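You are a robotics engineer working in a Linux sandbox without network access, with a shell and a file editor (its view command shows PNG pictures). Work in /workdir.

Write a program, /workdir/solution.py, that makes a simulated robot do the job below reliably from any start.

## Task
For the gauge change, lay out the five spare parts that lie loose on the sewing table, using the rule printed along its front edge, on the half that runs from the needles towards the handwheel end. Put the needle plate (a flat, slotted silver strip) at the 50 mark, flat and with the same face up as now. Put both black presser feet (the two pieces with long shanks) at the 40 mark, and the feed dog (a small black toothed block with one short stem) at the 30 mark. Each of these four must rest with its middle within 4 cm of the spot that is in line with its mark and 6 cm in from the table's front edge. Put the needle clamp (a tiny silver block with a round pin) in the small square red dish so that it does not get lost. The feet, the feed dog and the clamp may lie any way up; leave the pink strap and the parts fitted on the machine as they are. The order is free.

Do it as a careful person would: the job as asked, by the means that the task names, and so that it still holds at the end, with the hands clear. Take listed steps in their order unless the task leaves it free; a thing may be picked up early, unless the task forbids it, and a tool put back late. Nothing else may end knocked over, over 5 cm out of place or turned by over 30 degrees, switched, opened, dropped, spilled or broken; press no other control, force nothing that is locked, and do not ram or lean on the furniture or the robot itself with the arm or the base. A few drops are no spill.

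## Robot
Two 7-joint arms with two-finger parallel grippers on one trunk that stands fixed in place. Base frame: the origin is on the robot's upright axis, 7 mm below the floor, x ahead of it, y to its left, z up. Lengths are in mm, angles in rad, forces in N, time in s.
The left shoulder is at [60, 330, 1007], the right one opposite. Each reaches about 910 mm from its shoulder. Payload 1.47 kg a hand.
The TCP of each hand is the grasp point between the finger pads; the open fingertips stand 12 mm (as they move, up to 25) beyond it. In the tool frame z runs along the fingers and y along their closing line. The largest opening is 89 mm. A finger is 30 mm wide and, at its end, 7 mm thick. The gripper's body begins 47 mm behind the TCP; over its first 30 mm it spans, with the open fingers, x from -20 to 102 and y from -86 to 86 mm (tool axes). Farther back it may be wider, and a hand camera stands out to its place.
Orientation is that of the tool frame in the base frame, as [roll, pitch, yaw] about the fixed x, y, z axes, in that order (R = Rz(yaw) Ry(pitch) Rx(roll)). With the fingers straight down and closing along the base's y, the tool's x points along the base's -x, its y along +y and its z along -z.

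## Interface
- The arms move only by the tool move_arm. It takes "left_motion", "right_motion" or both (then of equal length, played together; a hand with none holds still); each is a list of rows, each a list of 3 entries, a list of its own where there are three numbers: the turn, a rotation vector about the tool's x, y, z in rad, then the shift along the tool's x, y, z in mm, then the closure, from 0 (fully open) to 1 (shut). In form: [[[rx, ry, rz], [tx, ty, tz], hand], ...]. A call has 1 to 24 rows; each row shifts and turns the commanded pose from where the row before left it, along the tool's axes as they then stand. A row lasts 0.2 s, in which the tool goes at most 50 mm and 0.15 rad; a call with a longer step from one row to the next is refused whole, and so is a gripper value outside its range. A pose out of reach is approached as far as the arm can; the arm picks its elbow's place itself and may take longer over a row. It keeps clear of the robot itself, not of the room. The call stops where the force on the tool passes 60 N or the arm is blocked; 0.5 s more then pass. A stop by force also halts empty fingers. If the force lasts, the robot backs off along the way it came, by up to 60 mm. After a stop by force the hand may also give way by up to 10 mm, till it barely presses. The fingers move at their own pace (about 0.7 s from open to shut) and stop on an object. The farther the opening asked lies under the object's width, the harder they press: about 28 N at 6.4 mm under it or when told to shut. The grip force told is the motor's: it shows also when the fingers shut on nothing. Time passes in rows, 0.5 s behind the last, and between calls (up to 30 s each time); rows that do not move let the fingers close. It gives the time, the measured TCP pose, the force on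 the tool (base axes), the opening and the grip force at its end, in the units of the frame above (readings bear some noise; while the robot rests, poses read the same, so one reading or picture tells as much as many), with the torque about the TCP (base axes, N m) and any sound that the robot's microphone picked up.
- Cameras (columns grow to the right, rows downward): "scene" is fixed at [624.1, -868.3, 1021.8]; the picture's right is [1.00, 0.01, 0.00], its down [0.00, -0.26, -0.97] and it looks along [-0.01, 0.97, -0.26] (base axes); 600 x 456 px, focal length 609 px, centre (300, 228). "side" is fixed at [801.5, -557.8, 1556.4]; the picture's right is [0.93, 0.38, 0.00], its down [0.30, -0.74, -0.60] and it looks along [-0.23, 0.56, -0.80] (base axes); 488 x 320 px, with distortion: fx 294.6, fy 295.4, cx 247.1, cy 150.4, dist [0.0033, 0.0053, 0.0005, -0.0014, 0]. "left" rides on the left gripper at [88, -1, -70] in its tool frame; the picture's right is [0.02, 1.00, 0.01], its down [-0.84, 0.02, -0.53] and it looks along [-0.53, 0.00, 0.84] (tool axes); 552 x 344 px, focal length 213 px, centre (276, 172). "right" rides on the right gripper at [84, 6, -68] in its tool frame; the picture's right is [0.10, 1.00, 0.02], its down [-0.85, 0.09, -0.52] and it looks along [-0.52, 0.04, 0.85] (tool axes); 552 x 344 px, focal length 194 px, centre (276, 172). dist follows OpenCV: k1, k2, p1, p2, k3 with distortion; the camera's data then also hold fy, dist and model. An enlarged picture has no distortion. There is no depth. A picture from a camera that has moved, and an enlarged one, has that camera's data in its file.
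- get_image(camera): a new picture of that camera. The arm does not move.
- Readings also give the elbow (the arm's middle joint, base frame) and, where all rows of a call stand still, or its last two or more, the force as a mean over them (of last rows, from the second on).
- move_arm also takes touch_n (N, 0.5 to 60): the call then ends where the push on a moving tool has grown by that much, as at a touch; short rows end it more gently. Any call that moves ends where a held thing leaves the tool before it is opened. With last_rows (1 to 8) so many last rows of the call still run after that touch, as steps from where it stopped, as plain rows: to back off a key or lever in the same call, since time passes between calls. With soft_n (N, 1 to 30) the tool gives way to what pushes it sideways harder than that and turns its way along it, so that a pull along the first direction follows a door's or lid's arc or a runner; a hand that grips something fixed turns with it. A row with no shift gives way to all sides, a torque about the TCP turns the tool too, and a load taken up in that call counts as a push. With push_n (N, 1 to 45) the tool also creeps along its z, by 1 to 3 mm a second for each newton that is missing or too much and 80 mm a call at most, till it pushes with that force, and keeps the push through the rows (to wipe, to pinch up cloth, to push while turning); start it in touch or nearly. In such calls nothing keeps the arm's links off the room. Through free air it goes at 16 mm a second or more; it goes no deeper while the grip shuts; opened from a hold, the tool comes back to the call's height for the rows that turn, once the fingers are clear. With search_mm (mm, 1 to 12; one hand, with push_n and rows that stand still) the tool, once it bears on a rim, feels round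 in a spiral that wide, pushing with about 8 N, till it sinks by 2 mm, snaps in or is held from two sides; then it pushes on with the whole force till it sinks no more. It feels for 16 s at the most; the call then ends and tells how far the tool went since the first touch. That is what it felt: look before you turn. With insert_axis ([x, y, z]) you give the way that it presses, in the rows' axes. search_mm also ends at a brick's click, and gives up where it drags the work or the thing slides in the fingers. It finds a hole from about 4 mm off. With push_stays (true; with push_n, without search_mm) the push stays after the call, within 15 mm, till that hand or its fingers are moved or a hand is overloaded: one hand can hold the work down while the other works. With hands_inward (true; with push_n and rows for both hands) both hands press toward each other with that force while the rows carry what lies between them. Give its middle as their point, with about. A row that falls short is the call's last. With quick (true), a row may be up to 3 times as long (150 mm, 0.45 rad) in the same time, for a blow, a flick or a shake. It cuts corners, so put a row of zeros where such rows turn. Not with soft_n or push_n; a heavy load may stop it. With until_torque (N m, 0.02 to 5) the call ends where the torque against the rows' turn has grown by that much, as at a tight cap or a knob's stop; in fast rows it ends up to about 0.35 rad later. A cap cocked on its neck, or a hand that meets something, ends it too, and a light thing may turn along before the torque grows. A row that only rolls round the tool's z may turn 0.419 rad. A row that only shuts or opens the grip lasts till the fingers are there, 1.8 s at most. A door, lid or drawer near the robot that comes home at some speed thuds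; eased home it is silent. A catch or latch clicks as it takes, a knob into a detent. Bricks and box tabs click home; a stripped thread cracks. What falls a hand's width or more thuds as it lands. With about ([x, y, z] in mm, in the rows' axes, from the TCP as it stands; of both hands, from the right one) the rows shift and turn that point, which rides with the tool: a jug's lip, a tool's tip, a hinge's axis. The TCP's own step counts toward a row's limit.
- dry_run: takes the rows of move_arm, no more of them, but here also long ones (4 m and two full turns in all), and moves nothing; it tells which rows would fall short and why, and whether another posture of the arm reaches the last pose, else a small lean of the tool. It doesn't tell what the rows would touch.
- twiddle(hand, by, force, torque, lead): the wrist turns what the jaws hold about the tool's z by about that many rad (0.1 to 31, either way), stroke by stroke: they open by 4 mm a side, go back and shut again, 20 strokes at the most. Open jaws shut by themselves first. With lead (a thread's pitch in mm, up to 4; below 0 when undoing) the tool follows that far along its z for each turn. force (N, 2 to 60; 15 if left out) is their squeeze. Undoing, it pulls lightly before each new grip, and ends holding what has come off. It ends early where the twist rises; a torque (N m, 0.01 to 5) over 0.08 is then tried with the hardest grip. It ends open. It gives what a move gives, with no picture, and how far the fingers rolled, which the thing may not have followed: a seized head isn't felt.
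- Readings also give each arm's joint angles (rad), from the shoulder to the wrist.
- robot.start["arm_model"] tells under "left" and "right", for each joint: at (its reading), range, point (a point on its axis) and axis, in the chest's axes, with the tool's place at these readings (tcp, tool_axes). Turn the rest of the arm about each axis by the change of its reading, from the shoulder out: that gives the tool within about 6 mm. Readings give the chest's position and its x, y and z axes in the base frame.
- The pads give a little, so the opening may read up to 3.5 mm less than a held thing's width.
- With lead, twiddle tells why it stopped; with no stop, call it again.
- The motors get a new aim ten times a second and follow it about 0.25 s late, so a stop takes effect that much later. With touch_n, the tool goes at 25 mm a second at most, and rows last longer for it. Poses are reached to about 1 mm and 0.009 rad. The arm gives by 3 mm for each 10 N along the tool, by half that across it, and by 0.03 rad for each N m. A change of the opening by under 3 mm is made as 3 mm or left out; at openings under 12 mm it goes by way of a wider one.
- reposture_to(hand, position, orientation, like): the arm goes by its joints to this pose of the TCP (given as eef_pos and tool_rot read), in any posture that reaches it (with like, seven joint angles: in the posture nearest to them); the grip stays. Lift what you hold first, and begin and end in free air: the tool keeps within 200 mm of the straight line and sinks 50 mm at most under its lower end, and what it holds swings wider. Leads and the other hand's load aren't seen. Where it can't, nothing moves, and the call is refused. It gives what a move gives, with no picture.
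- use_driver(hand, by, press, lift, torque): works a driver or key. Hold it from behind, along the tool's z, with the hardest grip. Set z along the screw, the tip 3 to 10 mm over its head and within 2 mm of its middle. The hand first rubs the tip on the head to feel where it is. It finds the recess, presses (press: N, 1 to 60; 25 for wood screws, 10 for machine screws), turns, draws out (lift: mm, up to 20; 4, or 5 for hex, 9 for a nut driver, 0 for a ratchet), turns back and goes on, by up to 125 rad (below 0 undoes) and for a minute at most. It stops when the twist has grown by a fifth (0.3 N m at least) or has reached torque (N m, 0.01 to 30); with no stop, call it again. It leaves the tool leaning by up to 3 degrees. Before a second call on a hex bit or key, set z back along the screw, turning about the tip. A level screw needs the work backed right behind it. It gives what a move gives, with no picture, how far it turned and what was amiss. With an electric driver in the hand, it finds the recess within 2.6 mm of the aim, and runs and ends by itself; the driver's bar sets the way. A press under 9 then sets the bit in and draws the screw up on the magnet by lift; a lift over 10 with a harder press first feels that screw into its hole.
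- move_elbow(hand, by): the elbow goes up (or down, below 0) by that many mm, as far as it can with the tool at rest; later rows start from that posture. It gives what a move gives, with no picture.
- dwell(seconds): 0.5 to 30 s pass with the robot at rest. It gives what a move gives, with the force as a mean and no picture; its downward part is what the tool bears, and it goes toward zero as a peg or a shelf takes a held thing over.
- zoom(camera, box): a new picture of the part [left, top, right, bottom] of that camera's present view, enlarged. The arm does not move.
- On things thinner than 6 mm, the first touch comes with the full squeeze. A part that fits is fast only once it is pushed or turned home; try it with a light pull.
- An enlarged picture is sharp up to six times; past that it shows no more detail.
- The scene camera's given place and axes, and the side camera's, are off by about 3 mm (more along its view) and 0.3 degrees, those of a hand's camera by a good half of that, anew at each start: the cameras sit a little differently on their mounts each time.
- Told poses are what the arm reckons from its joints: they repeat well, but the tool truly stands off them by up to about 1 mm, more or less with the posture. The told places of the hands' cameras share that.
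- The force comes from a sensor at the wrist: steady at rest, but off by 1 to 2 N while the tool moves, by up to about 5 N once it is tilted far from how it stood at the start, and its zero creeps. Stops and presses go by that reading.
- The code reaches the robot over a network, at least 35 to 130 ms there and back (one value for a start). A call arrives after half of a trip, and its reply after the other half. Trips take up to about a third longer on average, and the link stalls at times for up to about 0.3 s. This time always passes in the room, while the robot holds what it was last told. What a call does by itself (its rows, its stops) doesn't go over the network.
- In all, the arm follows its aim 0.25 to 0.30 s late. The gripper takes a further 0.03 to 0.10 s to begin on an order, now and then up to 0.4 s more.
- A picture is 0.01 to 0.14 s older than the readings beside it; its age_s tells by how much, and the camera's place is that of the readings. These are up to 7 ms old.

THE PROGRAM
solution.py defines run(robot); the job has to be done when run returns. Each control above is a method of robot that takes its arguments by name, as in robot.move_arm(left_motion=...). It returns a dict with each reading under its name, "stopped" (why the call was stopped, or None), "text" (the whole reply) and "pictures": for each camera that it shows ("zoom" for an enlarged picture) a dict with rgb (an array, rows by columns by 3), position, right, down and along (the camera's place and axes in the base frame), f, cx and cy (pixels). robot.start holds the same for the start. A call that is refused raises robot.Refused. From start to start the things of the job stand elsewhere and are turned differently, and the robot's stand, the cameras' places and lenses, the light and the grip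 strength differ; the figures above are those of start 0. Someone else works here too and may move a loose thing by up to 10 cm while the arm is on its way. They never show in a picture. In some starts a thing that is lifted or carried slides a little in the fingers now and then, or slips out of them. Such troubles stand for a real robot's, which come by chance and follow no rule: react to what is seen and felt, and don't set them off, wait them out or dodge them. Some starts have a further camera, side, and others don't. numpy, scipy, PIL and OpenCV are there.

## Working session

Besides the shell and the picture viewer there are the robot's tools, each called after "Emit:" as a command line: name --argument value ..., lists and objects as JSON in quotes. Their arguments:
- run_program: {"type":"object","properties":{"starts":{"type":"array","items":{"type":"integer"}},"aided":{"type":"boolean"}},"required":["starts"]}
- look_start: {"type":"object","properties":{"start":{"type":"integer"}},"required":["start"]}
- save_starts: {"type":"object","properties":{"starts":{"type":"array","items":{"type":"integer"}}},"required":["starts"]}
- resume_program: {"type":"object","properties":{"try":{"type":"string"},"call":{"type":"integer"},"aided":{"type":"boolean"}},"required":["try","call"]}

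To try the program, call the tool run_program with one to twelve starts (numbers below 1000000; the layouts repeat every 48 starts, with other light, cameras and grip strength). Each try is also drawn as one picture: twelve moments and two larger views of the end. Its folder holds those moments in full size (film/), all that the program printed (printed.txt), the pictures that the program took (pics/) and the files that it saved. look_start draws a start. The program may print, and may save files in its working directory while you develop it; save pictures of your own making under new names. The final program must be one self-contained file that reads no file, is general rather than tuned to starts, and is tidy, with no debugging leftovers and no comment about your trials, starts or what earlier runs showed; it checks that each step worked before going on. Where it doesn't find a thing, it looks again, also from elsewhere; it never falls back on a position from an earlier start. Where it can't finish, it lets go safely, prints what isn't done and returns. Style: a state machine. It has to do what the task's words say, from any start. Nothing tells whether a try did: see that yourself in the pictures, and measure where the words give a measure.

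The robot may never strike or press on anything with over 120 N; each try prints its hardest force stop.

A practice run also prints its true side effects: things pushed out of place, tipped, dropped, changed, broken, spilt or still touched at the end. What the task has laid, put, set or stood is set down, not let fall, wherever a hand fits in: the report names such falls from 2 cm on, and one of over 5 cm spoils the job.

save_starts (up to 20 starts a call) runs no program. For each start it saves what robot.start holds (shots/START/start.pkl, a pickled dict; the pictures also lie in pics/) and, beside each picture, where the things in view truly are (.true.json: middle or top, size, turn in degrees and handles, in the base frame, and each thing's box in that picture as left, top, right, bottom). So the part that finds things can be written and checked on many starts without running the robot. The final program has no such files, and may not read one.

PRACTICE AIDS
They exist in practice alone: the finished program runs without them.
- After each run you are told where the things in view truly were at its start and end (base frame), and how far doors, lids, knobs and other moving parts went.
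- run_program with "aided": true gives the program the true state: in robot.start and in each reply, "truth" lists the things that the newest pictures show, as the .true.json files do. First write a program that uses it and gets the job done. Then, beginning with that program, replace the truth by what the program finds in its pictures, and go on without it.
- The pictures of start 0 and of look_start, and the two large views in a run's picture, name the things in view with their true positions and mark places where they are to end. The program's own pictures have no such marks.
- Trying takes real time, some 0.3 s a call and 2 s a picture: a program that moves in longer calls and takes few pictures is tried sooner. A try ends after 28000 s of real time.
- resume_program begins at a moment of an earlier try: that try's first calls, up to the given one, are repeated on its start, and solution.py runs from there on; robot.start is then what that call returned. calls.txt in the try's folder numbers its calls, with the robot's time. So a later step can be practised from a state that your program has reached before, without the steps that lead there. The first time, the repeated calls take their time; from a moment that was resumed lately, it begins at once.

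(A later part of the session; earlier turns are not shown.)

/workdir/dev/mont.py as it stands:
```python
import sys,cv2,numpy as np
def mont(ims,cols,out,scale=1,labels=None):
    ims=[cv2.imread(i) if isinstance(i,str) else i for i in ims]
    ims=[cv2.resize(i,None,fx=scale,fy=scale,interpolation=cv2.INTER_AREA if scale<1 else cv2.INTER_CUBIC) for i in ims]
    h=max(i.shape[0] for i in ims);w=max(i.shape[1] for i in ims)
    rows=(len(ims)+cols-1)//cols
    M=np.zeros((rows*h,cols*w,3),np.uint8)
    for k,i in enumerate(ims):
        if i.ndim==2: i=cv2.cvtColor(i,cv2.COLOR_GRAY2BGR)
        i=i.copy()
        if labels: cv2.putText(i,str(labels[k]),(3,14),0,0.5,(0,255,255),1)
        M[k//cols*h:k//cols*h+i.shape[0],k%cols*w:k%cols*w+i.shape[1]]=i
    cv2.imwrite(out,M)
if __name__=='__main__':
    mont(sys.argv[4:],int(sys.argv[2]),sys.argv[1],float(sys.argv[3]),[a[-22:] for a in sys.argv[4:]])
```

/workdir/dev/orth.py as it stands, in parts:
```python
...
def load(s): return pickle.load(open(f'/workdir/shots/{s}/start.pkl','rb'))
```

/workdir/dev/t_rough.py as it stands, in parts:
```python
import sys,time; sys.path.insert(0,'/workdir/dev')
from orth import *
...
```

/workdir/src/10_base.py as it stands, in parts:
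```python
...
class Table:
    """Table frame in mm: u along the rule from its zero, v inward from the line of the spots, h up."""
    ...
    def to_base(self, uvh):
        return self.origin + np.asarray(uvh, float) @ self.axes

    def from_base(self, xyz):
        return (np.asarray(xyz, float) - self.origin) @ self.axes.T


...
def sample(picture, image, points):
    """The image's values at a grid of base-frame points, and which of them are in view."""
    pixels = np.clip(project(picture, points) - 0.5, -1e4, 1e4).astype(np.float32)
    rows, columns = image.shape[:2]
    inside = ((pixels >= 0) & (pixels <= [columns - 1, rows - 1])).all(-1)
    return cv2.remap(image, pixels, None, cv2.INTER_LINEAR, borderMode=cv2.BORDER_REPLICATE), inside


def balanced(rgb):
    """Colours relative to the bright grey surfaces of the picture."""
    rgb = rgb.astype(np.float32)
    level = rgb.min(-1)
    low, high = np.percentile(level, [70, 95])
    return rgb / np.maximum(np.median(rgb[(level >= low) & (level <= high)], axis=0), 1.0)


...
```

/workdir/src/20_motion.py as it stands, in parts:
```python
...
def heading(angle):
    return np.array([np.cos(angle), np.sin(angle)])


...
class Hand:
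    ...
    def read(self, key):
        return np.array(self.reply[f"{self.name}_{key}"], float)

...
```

Emit:
run_program --starts '[1,2,13,15,24,28]' --aided true

```text
start 1: the program ran to its end; ended at 27 s after 16 calls; force stops 0; side effects: none; picture: runs/006_start1/film.png
truly, at the start (base frame, mm): three eighths needle plate middle [676.0, -131.0, 771.0], turned -128.0 degrees; 50 cm mark of the table rule top [637.0, -418.0, 769.0], turned -93.0 degrees; three eighths outer presser foot middle [703.0, -61.0, 778.0], turned -92.0 degrees; 40 cm mark of the table rule top [643.0, -315.0, 769.0], turned -93.0 degrees; three eighths inner presser foot middle [682.0, -59.0, 785.0], turned -95.0 degrees; three eighths feed dog middle [677.0, 14.0, 774.0], turned -86.0 degrees; 30 cm mark of the table rule top [649.0, -213.0, 769.0], turned -93.0 degrees; three eighths needle clamp middle [710.0, 46.0, 773.0], turned -27.0 degrees; screw dish top [706.0, 488.0, 774.0], turned -82.0 degrees; bobbin winder lever middle [798.0, -279.0, 1002.0], turned to 0.0 degrees (shut 0.0, open 25.0); handwheel middle [797.0, -356.0, 933.0], turned to 0.0 degrees (shut 0.0, open 360.0); reverse lever middle [750.0, -308.0, 840.0], turned to -0.0 degrees (shut 0.0, open 24.0); winder spindle middle [803.0, -253.0, 1000.0], turned to 0.0 degrees (shut 0.0, open 360.0); stitch length dial middle [739.0, -211.0, 821.0], turned to 0.0 degrees (shut -192.0, open 135.0); right tension knob middle [760.0, 76.0, 892.0], turned to 0.0 degrees (shut -120.0, open 120.0); left tension knob middle [762.0, 113.0, 884.0], turned to 0.0 degrees (shut -120.0, open 120.0)
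truly, at the end (base frame, mm): three eighths needle plate middle [676.0, -131.0, 771.0], turned -128.0 degrees; 50 cm mark of the table rule top [637.0, -418.0, 769.0], turned -93.0 degrees; three eighths outer presser foot middle [703.0, -61.0, 778.0], turned -92.0 degrees; 40 cm mark of the table rule top [643.0, -315.0, 769.0], turned -93.0 degrees; three eighths inner presser foot middle [682.0, -59.0, 785.0], turned -95.0 degrees; three eighths feed dog middle [677.0, 14.0, 774.0], turned -86.0 degrees; 30 cm mark of the table rule top [649.0, -213.0, 769.0], turned -93.0 degrees; three eighths needle clamp middle [710.0, 46.0, 773.0], turned -27.0 degrees; screw dish top [706.0, 488.0, 774.0], turned -82.0 degrees; screw dish middle [706.0, 488.0, 777.0], turned -82.0 degrees; left tension knob middle [762.0, 113.0, 884.0], turned to 0.0 degrees (shut -120.0, open 120.0); right tension knob middle [760.0, 76.0, 892.0], turned to 0.0 degrees (shut -120.0, open 120.0); thread take-up link middle [779.0, 61.0, 962.0], turned to 0.0 degrees (shut 0.0, open 52.0); left slide plate middle [824.0, 147.0, 773.0], slid to 0.0 (shut 0.0, open 53.0); presser foot lifter middle [869.0, 110.0, 874.0], turned to -0.0 degrees (shut 0.0, open 70.0); quarter inch needle clamp middle [812.0, 86.0, 839.0], turned -93.0 degrees
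truly, parts that move: bobbin winder lever turns from 0 (shut) to 25 (open) degrees: 0 at the start, 0 to 0 on the way, 0 at the end; handwheel turns from 0 (shut) to 360 (open) degrees: 0 at the start, 0 to 0 on the way, 0 at the end; reverse lever turns from 0 (shut) to 24 (open) degrees: -0 at the start, -0 to -0 on the way, -0 at the end; winder spindle turns from 0 (shut) to 360 (open) degrees: 0 at the start, 0 to 0 on the way, 0 at the end; stitch length dial turns from -192 (shut) to 135 (open) degrees: 0 at the start, 0 to 0 on the way, 0 at the end; right tension knob turns from -120 (shut) to 120 (open) degrees: 0 at the start, 0 to 0 on the way, 0 at the end; left tension knob turns from -120 (shut) to 120 (open) degrees: 0 at the start, 0 to 0 on the way, 0 at the end; speed knob turns from -70 (shut) to 70 (open) degrees: 0 at the start, 0 to 0 on the way, 0 at the end

start 2: the program ran to its end; ended at 27 s after 16 calls; force stops 0; side effects: none; picture: runs/006_start2/film.png
truly, at the start (base frame, mm): three eighths needle plate middle [618.0, -86.0, 726.0], turned 171.0 degrees; 50 cm mark of the table rule top [651.0, -356.0, 725.0], turned -92.0 degrees; three eighths outer presser foot middle [702.0, -21.0, 733.0], turned -90.0 degrees; 40 cm mark of the table rule top [653.0, -260.0, 725.0], turned -92.0 degrees; three eighths inner presser foot middle [682.0, -19.0, 739.0], turned -93.0 degrees; three eighths feed dog middle [676.0, 49.0, 729.0], turned -85.0 degrees; 30 cm mark of the table rule top [656.0, -164.0, 725.0], turned -92.0 degrees; three eighths needle clamp middle [706.0, 80.0, 728.0], turned -26.0 degrees; screw dish top [838.0, 355.0, 729.0], turned 77.0 degrees; bobbin winder lever middle [797.0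, -222.0, 942.0], turned to 0.0 degrees (shut 0.0, open 25.0); winder spindle middle [801.0, -197.0, 940.0], turned to 0.0 degrees (shut 0.0, open 360.0); reverse lever middle [753.0, -250.0, 791.0], turned to -0.0 degrees (shut 0.0, open 24.0); handwheel middle [798.0, -294.0, 878.0], turned to 0.0 degrees (shut 0.0, open 360.0); stitch length dial middle [740.0, -160.0, 774.0], turned to 0.0 degrees (shut -192.0, open 135.0); three eighths presser foot sole middle [678.0, -19.0, 738.0], turned to 27.0 degrees (shut -4.0, open 27.0); thread take-up link middle [771.0, 96.0, 905.0], turned to 0.0 degrees (shut 0.0, open 52.0)
truly, at the end (base frame, mm): three eighths needle plate middle [618.0, -86.0, 726.0], turned 171.0 degrees; 50 cm mark of the table rule top [651.0, -356.0, 725.0], turned -92.0 degrees; three eighths outer presser foot middle [702.0, -21.0, 733.0], turned -90.0 degrees; 40 cm mark of the table rule top [653.0, -260.0, 725.0], turned -92.0 degrees; three eighths inner presser foot middle [682.0, -19.0, 739.0], turned -93.0 degrees; three eighths feed dog middle [676.0, 49.0, 729.0], turned -85.0 degrees; 30 cm mark of the table rule top [656.0, -164.0, 725.0], turned -92.0 degrees; three eighths needle clamp middle [706.0, 80.0, 728.0], turned -26.0 degrees; screw dish top [838.0, 355.0, 729.0], turned 77.0 degrees; left tension knob middle [753.0, 144.0, 832.0], turned to 0.0 degrees (shut -120.0, open 120.0); screw dish middle [838.0, 355.0, 732.0], turned 77.0 degrees; right tension knob middle [752.0, 110.0, 840.0], turned to 0.0 degrees (shut -120.0, open 120.0); presser foot lifter middle [853.0, 144.0, 822.0], turned to -0.0 degrees (shut 0.0, open 70.0); left slide plate middle [810.0, 178.0, 728.0], slid to 0.0 (shut 0.0, open 50.0);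 quarter inch needle clamp middle [800.0, 120.0, 790.0], turned -92.0 degrees; presser bar middle [818.0, 120.0, 790.0], slid to 2.7 (shut 0.0, open 15.0)
truly, parts that move: bobbin winder lever turns from 0 (shut) to 25 (open) degrees: 0 at the start, 0 to 0 on the way, 0 at the end; winder spindle turns from 0 (shut) to 360 (open) degrees: 0 at the start, 0 to 0 on the way, 0 at the end; reverse lever turns from 0 (shut) to 24 (open) degrees: -0 at the start, -0 to -0 on the way, -0 at the end; handwheel turns from 0 (shut) to 360 (open) degrees: 0 at the start, 0 to 0 on the way, 0 at the end; stitch length dial turns from -192 (shut) to 135 (open) degrees: 0 at the start, 0 to 0 on the way, 0 at the end; three eighths presser foot sole turns from -4 (shut) to 27 (open) degrees: 27 at the start, 27 to 27 on the way, 27 at the end; thread take-up link turns from 0 (shut) to 52 (open) degrees: 0 at the start, 0 to 0 on the way, 0 at the end; lamp key slides from 0 (shut) to 3 (open) mm: -0 at the start, -0 to -0 on the way, -0 at the end

start 13: the program ran to its end; ended at 28 s after 16 calls; force stops 0; side effects: none; picture: runs/006_start13/film.png
truly, at the start (base frame, mm): three eighths needle plate middle [651.0, 40.0, 790.0], turned 162.0 degrees; 50 cm mark of the table rule top [726.0, -284.0, 788.0], turned -84.0 degrees; three eighths outer presser foot middle [735.0, 80.0, 796.0], turned -83.0 degrees; 40 cm mark of the table rule top [716.0, -182.0, 788.0], turned -84.0 degrees; three eighths inner presser foot middle [714.0, 79.0, 804.0], turned -86.0 degrees; three eighths feed dog middle [697.0, 151.0, 792.0], turned -77.0 degrees; 30 cm mark of the table rule top [706.0, -79.0, 788.0], turned -84.0 degrees; three eighths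 needle clamp middle [725.0, 188.0, 792.0], turned -18.0 degrees; screw dish top [719.0, 395.0, 792.0], turned -49.0 degrees; right tension knob middle [770.0, 226.0, 912.0], turned to 0.0 degrees (shut -120.0, open 120.0); thread take-up link middle [792.0, 214.0, 981.0], turned to 0.0 degrees (shut 0.0, open 52.0); left tension knob middle [766.0, 263.0, 904.0], turned to 0.0 degrees (shut -120.0, open 120.0); stitch key middle [784.0, 178.0, 927.0], slid to -0.0 (shut 0.0, open 3.0); lamp key middle [786.0, 156.0, 927.0], slid to -0.0 (shut 0.0, open 3.0); three eighths presser foot sole middle [709.0, 79.0, 802.0], turned to 27.0 degrees (shut -4.0, open 27.0); denim strap middle [669.0, 252.0, 705.0], its own corners [[402.0, 319.0, 551.0], [387.0, 247.0, 551.0], [993.0, 229.0, 789.0], [988.0, 303.0, 789.0]], 81% lying open
truly, at the end (base frame, mm): three eighths needle plate middle [651.0, 40.0, 790.0], turned 162.0 degrees; 50 cm mark of the table rule top [726.0, -284.0, 788.0], turned -84.0 degrees; three eighths outer presser foot middle [735.0, 80.0, 796.0], turned -83.0 degrees; 40 cm mark of the table rule top [716.0, -182.0, 788.0], turned -84.0 degrees; three eighths inner presser foot middle [714.0, 79.0, 804.0], turned -86.0 degrees; three eighths feed dog middle [697.0, 151.0, 792.0], turned -77.0 degrees; 30 cm mark of the table rule top [706.0, -79.0, 788.0], turned -84.0 degrees; three eighths needle clamp middle [725.0, 188.0, 792.0], turned -18.0 degrees; screw dish top [719.0, 395.0, 792.0], turned -49.0 degrees; screw dish middle [719.0, 395.0, 795.0], turned -49.0 degrees; left tension knob middle [766.0, 263.0, 904.0], turned to 0.0 degrees (shut -120.0, open 120.0); right tension knob middle [770.0, 226.0, 912.0], turned to 0.0 degrees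 (shut -120.0, open 120.0); thread take-up link middle [792.0, 214.0, 981.0], turned to 0.0 degrees (shut 0.0, open 52.0); left slide plate middle [822.0, 307.0, 791.0], slid to 0.0 (shut 0.0, open 54.0); presser foot lifter middle [873.0, 277.0, 893.0], turned to -0.0 degrees (shut 0.0, open 70.0); quarter inch needle clamp middle [820.0, 244.0, 858.0], turned -84.0 degrees
truly, parts that move: right tension knob turns from -120 (shut) to 120 (open) degrees: 0 at the start, 0 to 0 on the way, 0 at the end; thread take-up link turns from 0 (shut) to 52 (open) degrees: 0 at the start, 0 to 0 on the way, 0 at the end; left tension knob turns from -120 (shut) to 120 (open) degrees: 0 at the start, 0 to 0 on the way, 0 at the end; stitch key slides from 0 (shut) to 3 (open) mm: -0 at the start, -0 to -0 on the way, -0 at the end; lamp key slides from 0 (shut) to 3 (open) mm: -0 at the start, -0 to -0 on the way, -0 at the end; three eighths presser foot sole turns from -4 (shut) to 27 (open) degrees: 27 at the start, 27 to 27 on the way, 27 at the end; stitch length dial turns from -192 (shut) to 135 (open) degrees: 0 at the start, 0 to 0 on the way, 0 at the end; reverse lever turns from 0 (shut) to 24 (open) degrees: -0 at the start, -0 to -0 on the way, -0 at the end

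start 15: the program ran to its end; ended at 27 s after 16 calls; force stops 0; side effects: none; picture: runs/006_start15/film.png
truly, at the start (base frame, mm): three eighths needle plate middle [734.0, 2.0, 739.0], turned 171.0 degrees; 50 cm mark of the table rule top [731.0, -257.0, 737.0], turned -84.0 degrees; three eighths outer presser foot middle [739.0, 82.0, 745.0], turned -83.0 degrees; 40 cm mark of the table rule top [722.0, -162.0, 737.0], turned -84.0 degrees; three eighths inner presser foot middle [720.0, 81.0, 752.0], turned -86.0 degrees; three eighths feed dog middle [704.0, 149.0, 742.0], turned -77.0 degrees; 30 cm mark of the table rule top [712.0, -66.0, 737.0], turned -84.0 degrees; three eighths needle clamp middle [730.0, 183.0, 741.0], turned -18.0 degrees; screw dish top [715.0, 446.0, 741.0], turned -4.0 degrees; left tension knob middle [768.0, 253.0, 845.0], turned to 0.0 degrees (shut -120.0, open 120.0); right tension knob middle [772.0, 218.0, 853.0], turned to 0.0 degrees (shut -120.0, open 120.0); thread take-up link middle [792.0, 207.0, 918.0], turned to 0.0 degrees (shut 0.0, open 52.0); stitch key middle [785.0, 173.0, 867.0], slid to -0.0 (shut 0.0, open 3.0); lamp key middle [787.0, 153.0, 867.0], slid to -0.0 (shut 0.0, open 3.0); screw dish middle [715.0, 446.0, 745.0], turned -4.0 degrees; three eighths presser foot sole middle [715.0, 81.0, 751.0], turned to 27.0 degrees (shut -4.0, open 27.0)
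truly, at the end (base frame, mm): three eighths needle plate middle [734.0, 2.0, 739.0], turned 171.0 degrees; 50 cm mark of the table rule top [731.0, -257.0, 737.0], turned -84.0 degrees; three eighths outer presser foot middle [739.0, 82.0, 745.0], turned -83.0 degrees; 40 cm mark of the table rule top [722.0, -162.0, 737.0], turned -84.0 degrees; three eighths inner presser foot middle [720.0, 81.0, 752.0], turned -86.0 degrees; three eighths feed dog middle [704.0, 149.0, 742.0], turned -77.0 degrees; 30 cm mark of the table rule top [712.0, -66.0, 737.0], turned -84.0 degrees; three eighths needle clamp middle [730.0, 183.0, 741.0], turned -18.0 degrees; screw dish top [715.0, 446.0, 741.0], turned -4.0 degrees; screw dish middle [715.0, 446.0, 745.0], turned -4.0 degrees; left tension knob middle [768.0, 253.0, 845.0], turned to 0.0 degrees (shut -120.0, open 120.0); right tension knob middle [772.0, 218.0, 853.0], turned to 0.0 degrees (shut -120.0, open 120.0); thread take-up link middle [792.0, 207.0, 918.0], turned to 0.0 degrees (shut 0.0, open 52.0); presser foot lifter middle [868.0, 265.0, 835.0], turned to -0.0 degrees (shut 0.0, open 70.0); left slide plate middle [821.0, 294.0, 740.0], slid to 0.0 (shut 0.0, open 50.0); quarter inch needle clamp middle [819.0, 235.0, 802.0], turned -84.0 degrees
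truly, parts that move: left tension knob turns from -120 (shut) to 120 (open) degrees: 0 at the start, 0 to 0 on the way, 0 at the end; right tension knob turns from -120 (shut) to 120 (open) degrees: 0 at the start, 0 to 0 on the way, 0 at the end; thread take-up link turns from 0 (shut) to 52 (open) degrees: 0 at the start, 0 to 0 on the way, 0 at the end; stitch key slides from 0 (shut) to 3 (open) mm: -0 at the start, -0 to -0 on the way, -0 at the end; lamp key slides from 0 (shut) to 3 (open) mm: -0 at the start, -0 to -0 on the way, -0 at the end; three eighths presser foot sole turns from -4 (shut) to 27 (open) degrees: 27 at the start, 27 to 27 on the way, 27 at the end; bobbin winder lever turns from 0 (shut) to 25 (open) degrees: 0 at the start, 0 to 0 on the way, 0 at the end; winder spindle turns from 0 (shut) to 360 (open) degrees: 0 at the start, 0 to 0 on the way, 0 at the end

start 24: the program ran to its end; ended at 27 s after 16 calls; force stops 0; side effects: none; picture: runs/006_start24/film.png
truly, at the start (base frame, mm): three eighths needle plate middle [649.0, -8.0, 720.0], turned 134.0 degrees; 50 cm mark of the table rule top [666.0, -278.0, 718.0], turned -84.0 degrees; three eighths outer presser foot middle [671.0, 55.0, 726.0], turned -82.0 degrees; 40 cm mark of the table rule top [656.0, -184.0, 718.0], turned -84.0 degrees; three eighths inner presser foot middle [651.0, 54.0, 733.0], turned -85.0 degrees; three eighths feed dog middle [636.0, 120.0, 723.0], turned -77.0 degrees; 30 cm mark of the table rule top [645.0, -91.0, 718.0], turned -84.0 degrees; three eighths needle clamp middle [661.0, 154.0, 722.0], turned -18.0 degrees; screw dish top [577.0, 337.0, 722.0], turned 73.0 degrees; thread take-up link middle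 [722.0, 179.0, 895.0], turned to 0.0 degrees (shut 0.0, open 52.0); right tension knob middle [702.0, 189.0, 832.0], turned to 0.0 degrees (shut -120.0, open 120.0); stitch key middle [715.0, 145.0, 845.0], slid to -0.0 (shut 0.0, open 3.0); left tension knob middle [698.0, 223.0, 824.0], turned to 0.0 degrees (shut -120.0, open 120.0); lamp key middle [717.0, 125.0, 845.0], slid to -0.0 (shut 0.0, open 3.0); three eighths presser foot sole middle [647.0, 54.0, 731.0], turned to 27.0 degrees (shut -4.0, open 27.0); screw dish middle [577.0, 337.0, 725.0], turned 73.0 degrees
truly, at the end (base frame, mm): three eighths needle plate middle [649.0, -8.0, 720.0], turned 134.0 degrees; 50 cm mark of the table rule top [666.0, -278.0, 718.0], turned -84.0 degrees; three eighths outer presser foot middle [671.0, 55.0, 726.0], turned -82.0 degrees; 40 cm mark of the table rule top [656.0, -184.0, 718.0], turned -84.0 degrees; three eighths inner presser foot middle [651.0, 54.0, 733.0], turned -85.0 degrees; three eighths feed dog middle [636.0, 120.0, 723.0], turned -77.0 degrees; 30 cm mark of the table rule top [645.0, -91.0, 718.0], turned -84.0 degrees; three eighths needle clamp middle [661.0, 154.0, 722.0], turned -18.0 degrees; screw dish top [577.0, 337.0, 722.0], turned 73.0 degrees; screw dish middle [577.0, 337.0, 725.0], turned 73.0 degrees; left tension knob middle [698.0, 223.0, 824.0], turned to 0.0 degrees (shut -120.0, open 120.0); right tension knob middle [702.0, 189.0, 832.0], turned to 0.0 degrees (shut -120.0, open 120.0); presser foot lifter middle [795.0, 236.0, 814.0], turned to -0.0 degrees (shut 0.0, open 70.0); left slide plate middle [749.0, 264.0, 721.0], slid to 0.0 (shut 0.0, open 49.0); quarter inch needle clamp middle [748.0, 206.0, 782.0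], turned -84.0 degrees; presser bar middle [765.0, 208.0, 783.0], slid to 2.7 (shut 0.0, open 15.0)
truly, parts that move: thread take-up link turns from 0 (shut) to 52 (open) degrees: 0 at the start, 0 to 0 on the way, 0 at the end; right tension knob turns from -120 (shut) to 120 (open) degrees: 0 at the start, 0 to 0 on the way, 0 at the end; stitch key slides from 0 (shut) to 3 (open) mm: -0 at the start, -0 to -0 on the way, -0 at the end; left tension knob turns from -120 (shut) to 120 (open) degrees: 0 at the start, 0 to 0 on the way, 0 at the end; lamp key slides from 0 (shut) to 3 (open) mm: -0 at the start, -0 to -0 on the way, -0 at the end; three eighths presser foot sole turns from -4 (shut) to 27 (open) degrees: 27 at the start, 27 to 27 on the way, 27 at the end; bobbin winder lever turns from 0 (shut) to 25 (open) degrees: 0 at the start, 0 to 0 on the way, 0 at the end; winder spindle turns from 0 (shut) to 360 (open) degrees: 0 at the start, 0 to 0 on the way, 0 at the end

start 28: the program ran to its end; ended at 28 s after 16 calls; force stops 0; side effects: none; picture: runs/006_start28/film.png
truly, at the start (base frame, mm): three eighths needle plate middle [627.0, -68.0, 808.0], turned 136.0 degrees; 50 cm mark of the table rule top [651.0, -382.0, 806.0], turned -94.0 degrees; three eighths outer presser foot middle [724.0, -15.0, 815.0], turned -93.0 degrees; 40 cm mark of the table rule top [658.0, -276.0, 806.0], turned -94.0 degrees; three eighths inner presser foot middle [703.0, -12.0, 823.0], turned -96.0 degrees; three eighths feed dog middle [698.0, 64.0, 811.0], turned -88.0 degrees; 30 cm mark of the table rule top [666.0, -170.0, 806.0], turned -94.0 degrees; three eighths needle clamp middle [733.0, 96.0, 810.0],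 turned -28.0 degrees; screw dish top [864.0, 446.0, 811.0], turned -61.0 degrees; thread take-up link middle [805.0, 111.0, 1005.0], turned to 0.0 degrees (shut 0.0, open 52.0); stitch key middle [791.0, 75.0, 948.0], slid to -0.0 (shut 0.0, open 3.0); lamp key middle [789.0, 53.0, 948.0], slid to -0.0 (shut 0.0, open 3.0); right tension knob middle [785.0, 126.0, 933.0], turned to 0.0 degrees (shut -120.0, open 120.0)
truly, at the end (base frame, mm): three eighths needle plate middle [627.0, -68.0, 808.0], turned 136.0 degrees; 50 cm mark of the table rule top [651.0, -382.0, 806.0], turned -94.0 degrees; three eighths outer presser foot middle [724.0, -15.0, 815.0], turned -93.0 degrees; 40 cm mark of the table rule top [658.0, -276.0, 806.0], turned -94.0 degrees; three eighths inner presser foot middle [703.0, -12.0, 823.0], turned -96.0 degrees; three eighths feed dog middle [698.0, 64.0, 811.0], turned -88.0 degrees; 30 cm mark of the table rule top [666.0, -170.0, 806.0], turned -94.0 degrees; three eighths needle clamp middle [733.0, 96.0, 810.0], turned -28.0 degrees; screw dish top [864.0, 446.0, 811.0], turned -61.0 degrees; screw dish middle [864.0, 446.0, 814.0], turned -61.0 degrees; left tension knob middle [788.0, 164.0, 925.0], turned to 0.0 degrees (shut -120.0, open 120.0); right tension knob middle [785.0, 126.0, 933.0], turned to 0.0 degrees (shut -120.0, open 120.0); thread take-up link middle [805.0, 111.0, 1005.0], turned to 0.0 degrees (shut 0.0, open 52.0); left slide plate middle [853.0, 199.0, 810.0], slid to -0.0 (shut 0.0, open 55.0); presser foot lifter middle [898.0, 159.0, 914.0], turned to -0.0 degrees (shut 0.0, open 70.0); presser bar middle [859.0, 134.0, 879.0], slid to 3.1 (shut 0.0, open 17.0)
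truly, parts that move: thread take-up link turns from 0 (shut) to 52 (open) degrees: 0 at the start, 0 to 0 on the way, 0 at the end; stitch key slides from 0 (shut) to 3 (open) mm: -0 at the start, -0 to -0 on the way, -0 at the end; lamp key slides from 0 (shut) to 3 (open) mm: -0 at the start, -0 to -0 on the way, -0 at the end; right tension knob turns from -120 (shut) to 120 (open) degrees: 0 at the start, 0 to 0 on the way, 0 at the end; reverse lever turns from 0 (shut) to 24 (open) degrees: -0 at the start, -0 to -0 on the way, -0 at the end; stitch length dial turns from -192 (shut) to 135 (open) degrees: 0 at the start, 0 to 0 on the way, 0 at the end; handwheel turns from 0 (shut) to 360 (open) degrees: 0 at the start, 0 to 0 on the way, 0 at the end; bobbin winder lever turns from 0 (shut) to 25 (open) degrees: 0 at the start, 0 to 0 on the way, 0 at the end
```

```bash
cd /workdir; cat runs/006_start15/log.txt | cut -c1-170; cat > dev/lib.py <<'E'
import sys,glob,pickle,time; sys.path.insert(0,'/workdir/dev')
from mont import mont
for f in sorted(glob.glob('/workdir/src/*.py')): exec(compile(open(f).read(),f,'exec'))
np.set_printoptions(suppress=True,precision=1,linewidth=200)
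def recs(pat):
    for d in sorted(glob.glob('/workdir/runs/'+pat)):
        try: R=pickle.load(open(d+'/rec.pkl','rb'))
        except Exception: continue
        for i,r in enumerate(R):
            r['run']=d.split('/')[-1].replace('start','')+':%d'%i; yield r
E
python3 - <<'E'
exec(open('/workdir/dev/lib.py').read())
R=[r for r in recs('006*') if r['tag'] in('goal','needle clamp') or (r['tag']=='wide' and r['hand']=='right')]
mont([r['pic']['rgb'][...,::-1] for r in R],3,'/tmp/m.png',0.9,[r['run'] for r in R])
E
```

```text
   #1 5s l 24  [352.4, 458.1, 968.1] F [-0.2, 0.0, -0.2] g 88.80 0.20 j7 0.06 el 1261 
   #2 7s l 5  [340.3, 480.1, 966.8] F [-0.4, 0.2, -0.1] g 88.80 0.00 j7 0.37 el 1264 
travel 0 253.62 err [ 0.3  0.1 -0.2] [0.  0.2] -0.17
look (np.float64(383.88539956606843), 0) 0 20
   #3 12s r 24  [657.1, -156.7, 863.0] F [-0.2, 0.0, 0.0] g 88.80 0.00 j7 -0.10 el 1249 
   #4 14s r 3  [665.4, -159.1, 857.4] F [0.1, -0.3, 0.1] g 88.80 0.00 j7 -0.01 el 1245 
travel 0 43.92 err [-0.2  0.2  0. ] [0.  0.2] 0.11
look (np.float64(163.1512948155791), 10) 0 20
   #6 16s r 8  [651.4, 68.7, 859.3] F [0.1, -0.5, 0.2] g 88.80 0.10 j7 0.37 el 1190 
travel 0 37.38 err [ 1.1  0.3 -0.8] [-0.2 -0.1] -0.23
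   #10 20s r 19  [339.0, -479.3, 966.7] F [0.0, -0.2, 0.1] g 88.80 0.10 j7 0.40 el 1260 
travel 0 64.45 err [-1.   0.7 -0.3] [-0. -0.] -0.11
look (np.float64(67.17994492406197), 25) 0 20
   #11 24s l 14  [652.7, 138.9, 855.8] F [-0.1, 0.1, -0.1] g 88.80 0.10 j7 0.20 el 1247 
travel 0 31.17 err [-0.  -0.3  1.7] [ 0.1 -0.2] 0.07
look (np.float64(-249.5255097179445), 60) 0 20
   #15 27s l 13  [657.3, 471.1, 942.2] F [-0.3, 0.0, -0.2] g 88.80 0.10 j7 -0.35 el 1270 
travel 40 31.30 err [ 0.5 -0.2 -0. ] [ 0. -0.] 0.07
cpu 0.12
```

View /tmp/m.png

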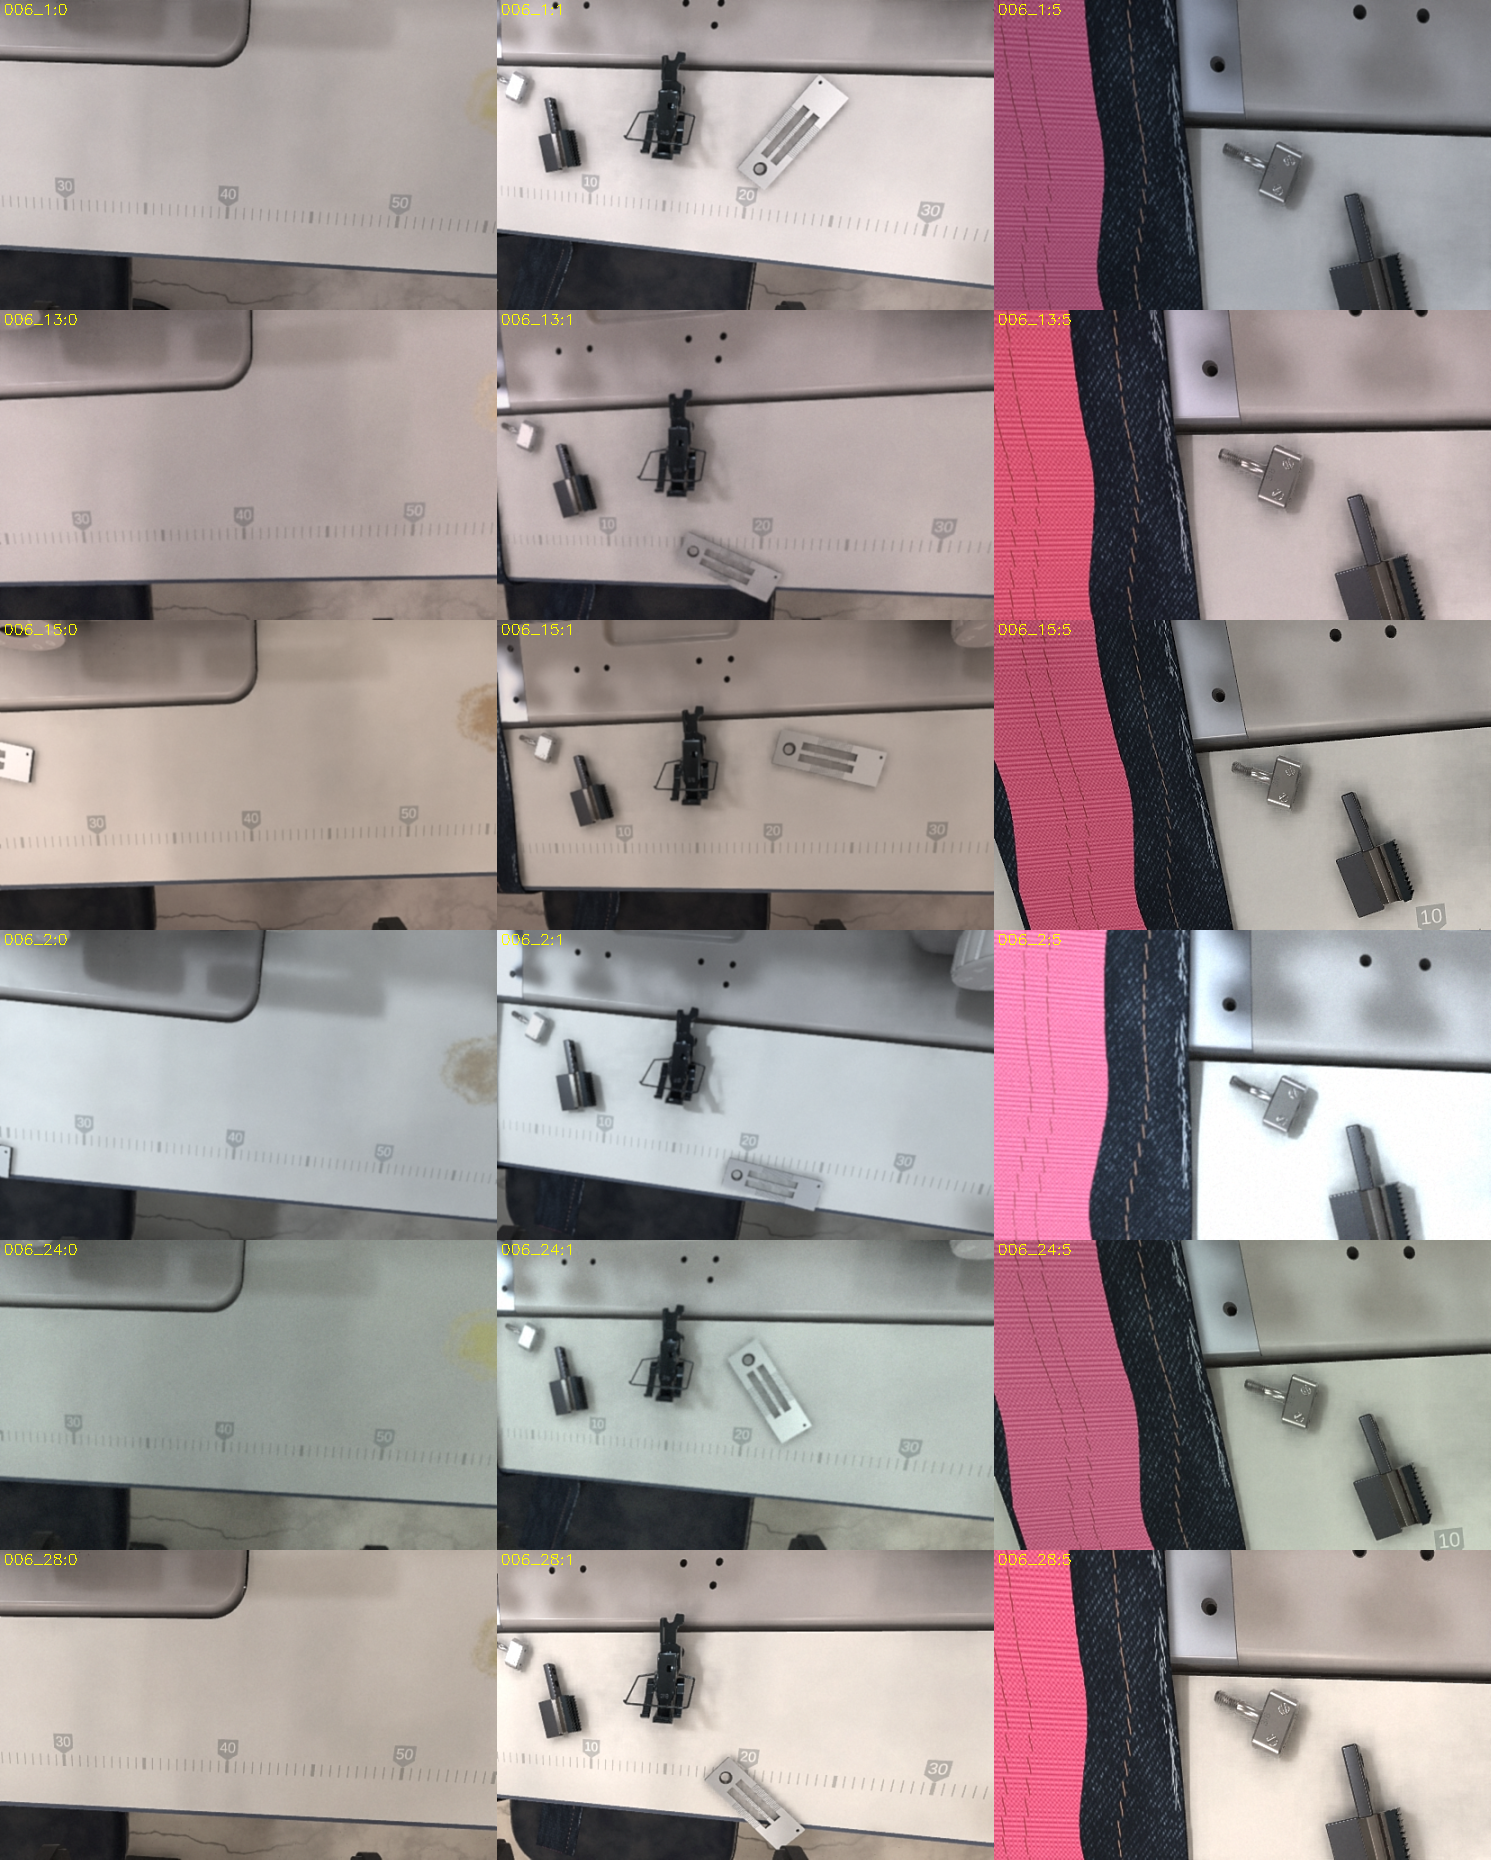

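```bash
cd /workdir; python3 - <<'E'
exec(open('/workdir/dev/lib.py').read())
def patch(r,c,ang,h,half,res):
    t=Table(*r['table']);k=t.scale
    X,Y=np.meshgrid(np.arange(-half[0],half[0],res),np.arange(half[1],-half[1],-res))
    a=heading(ang);b=heading(ang+np.pi/2)
    uv=c+k*(X[...,None]*a+Y[...,None]*b)
    im,_=sample(r['pic'],balanced(r['pic']['rgb']),t.to_base(np.dstack([uv,np.full_like(X,h)])))
    im=np.clip(im[...,::-1]*210,0,255).astype(np.uint8).copy()
    for x in range(-60,61,5):
        for y in range(-60,61,5):
            cv2.circle(im,(int((x+half[0])/res),int((half[1]-y)/res)),2 if x==0 and y==0 else 1 if x%10==0 and y%10==0 else 0,(0,0,255),-1)
    return im
ims=[]
for r in recs('006*'):
    if r['run'].split(':')[0] not in('006_1','006_28','006_15'): continue
    t=Table(*r['table'])
    def tr(n):
        d=r['truth']['three eighths '+n]; return t.from_base(d['centre'])[:2],np.radians(d['yaw'])-t.yaw+np.pi/2
    if r['tag']=='needle plate' and r['hand']=='right':
        c,a=tr('needle plate'); ims.append(patch(r,c,a+np.pi/2,3,(38,16),1/7))
    if r['tag']=='needle clamp':
        c,a=tr('needle clamp'); p=patch(r,c,a+np.pi/2,4,(19,16),1/7)
        c,a=tr('feed dog'); ims.append(np.hstack([p,patch(r,c,a+np.pi/2,5,(26,16),1/7)]))
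    if r['tag']=='goal':
        ims.append(np.hstack([patch(r,np.array([400,-30])*t.scale,np.pi/2,0,(35,16),1/7),patch(r,np.array([350,60])*t.scale,np.pi/2,0,(8,16),1/7)]))
mont(ims,3,'/tmp/m.png')
R=[r for r in recs('006*') if r['tag'] in('dish',)]
mont([r['pic']['rgb'][...,::-1] for r in R],3,'/tmp/m2.png',0.6,[r['run'] for r in R])
E
```

```text
(no output)
```

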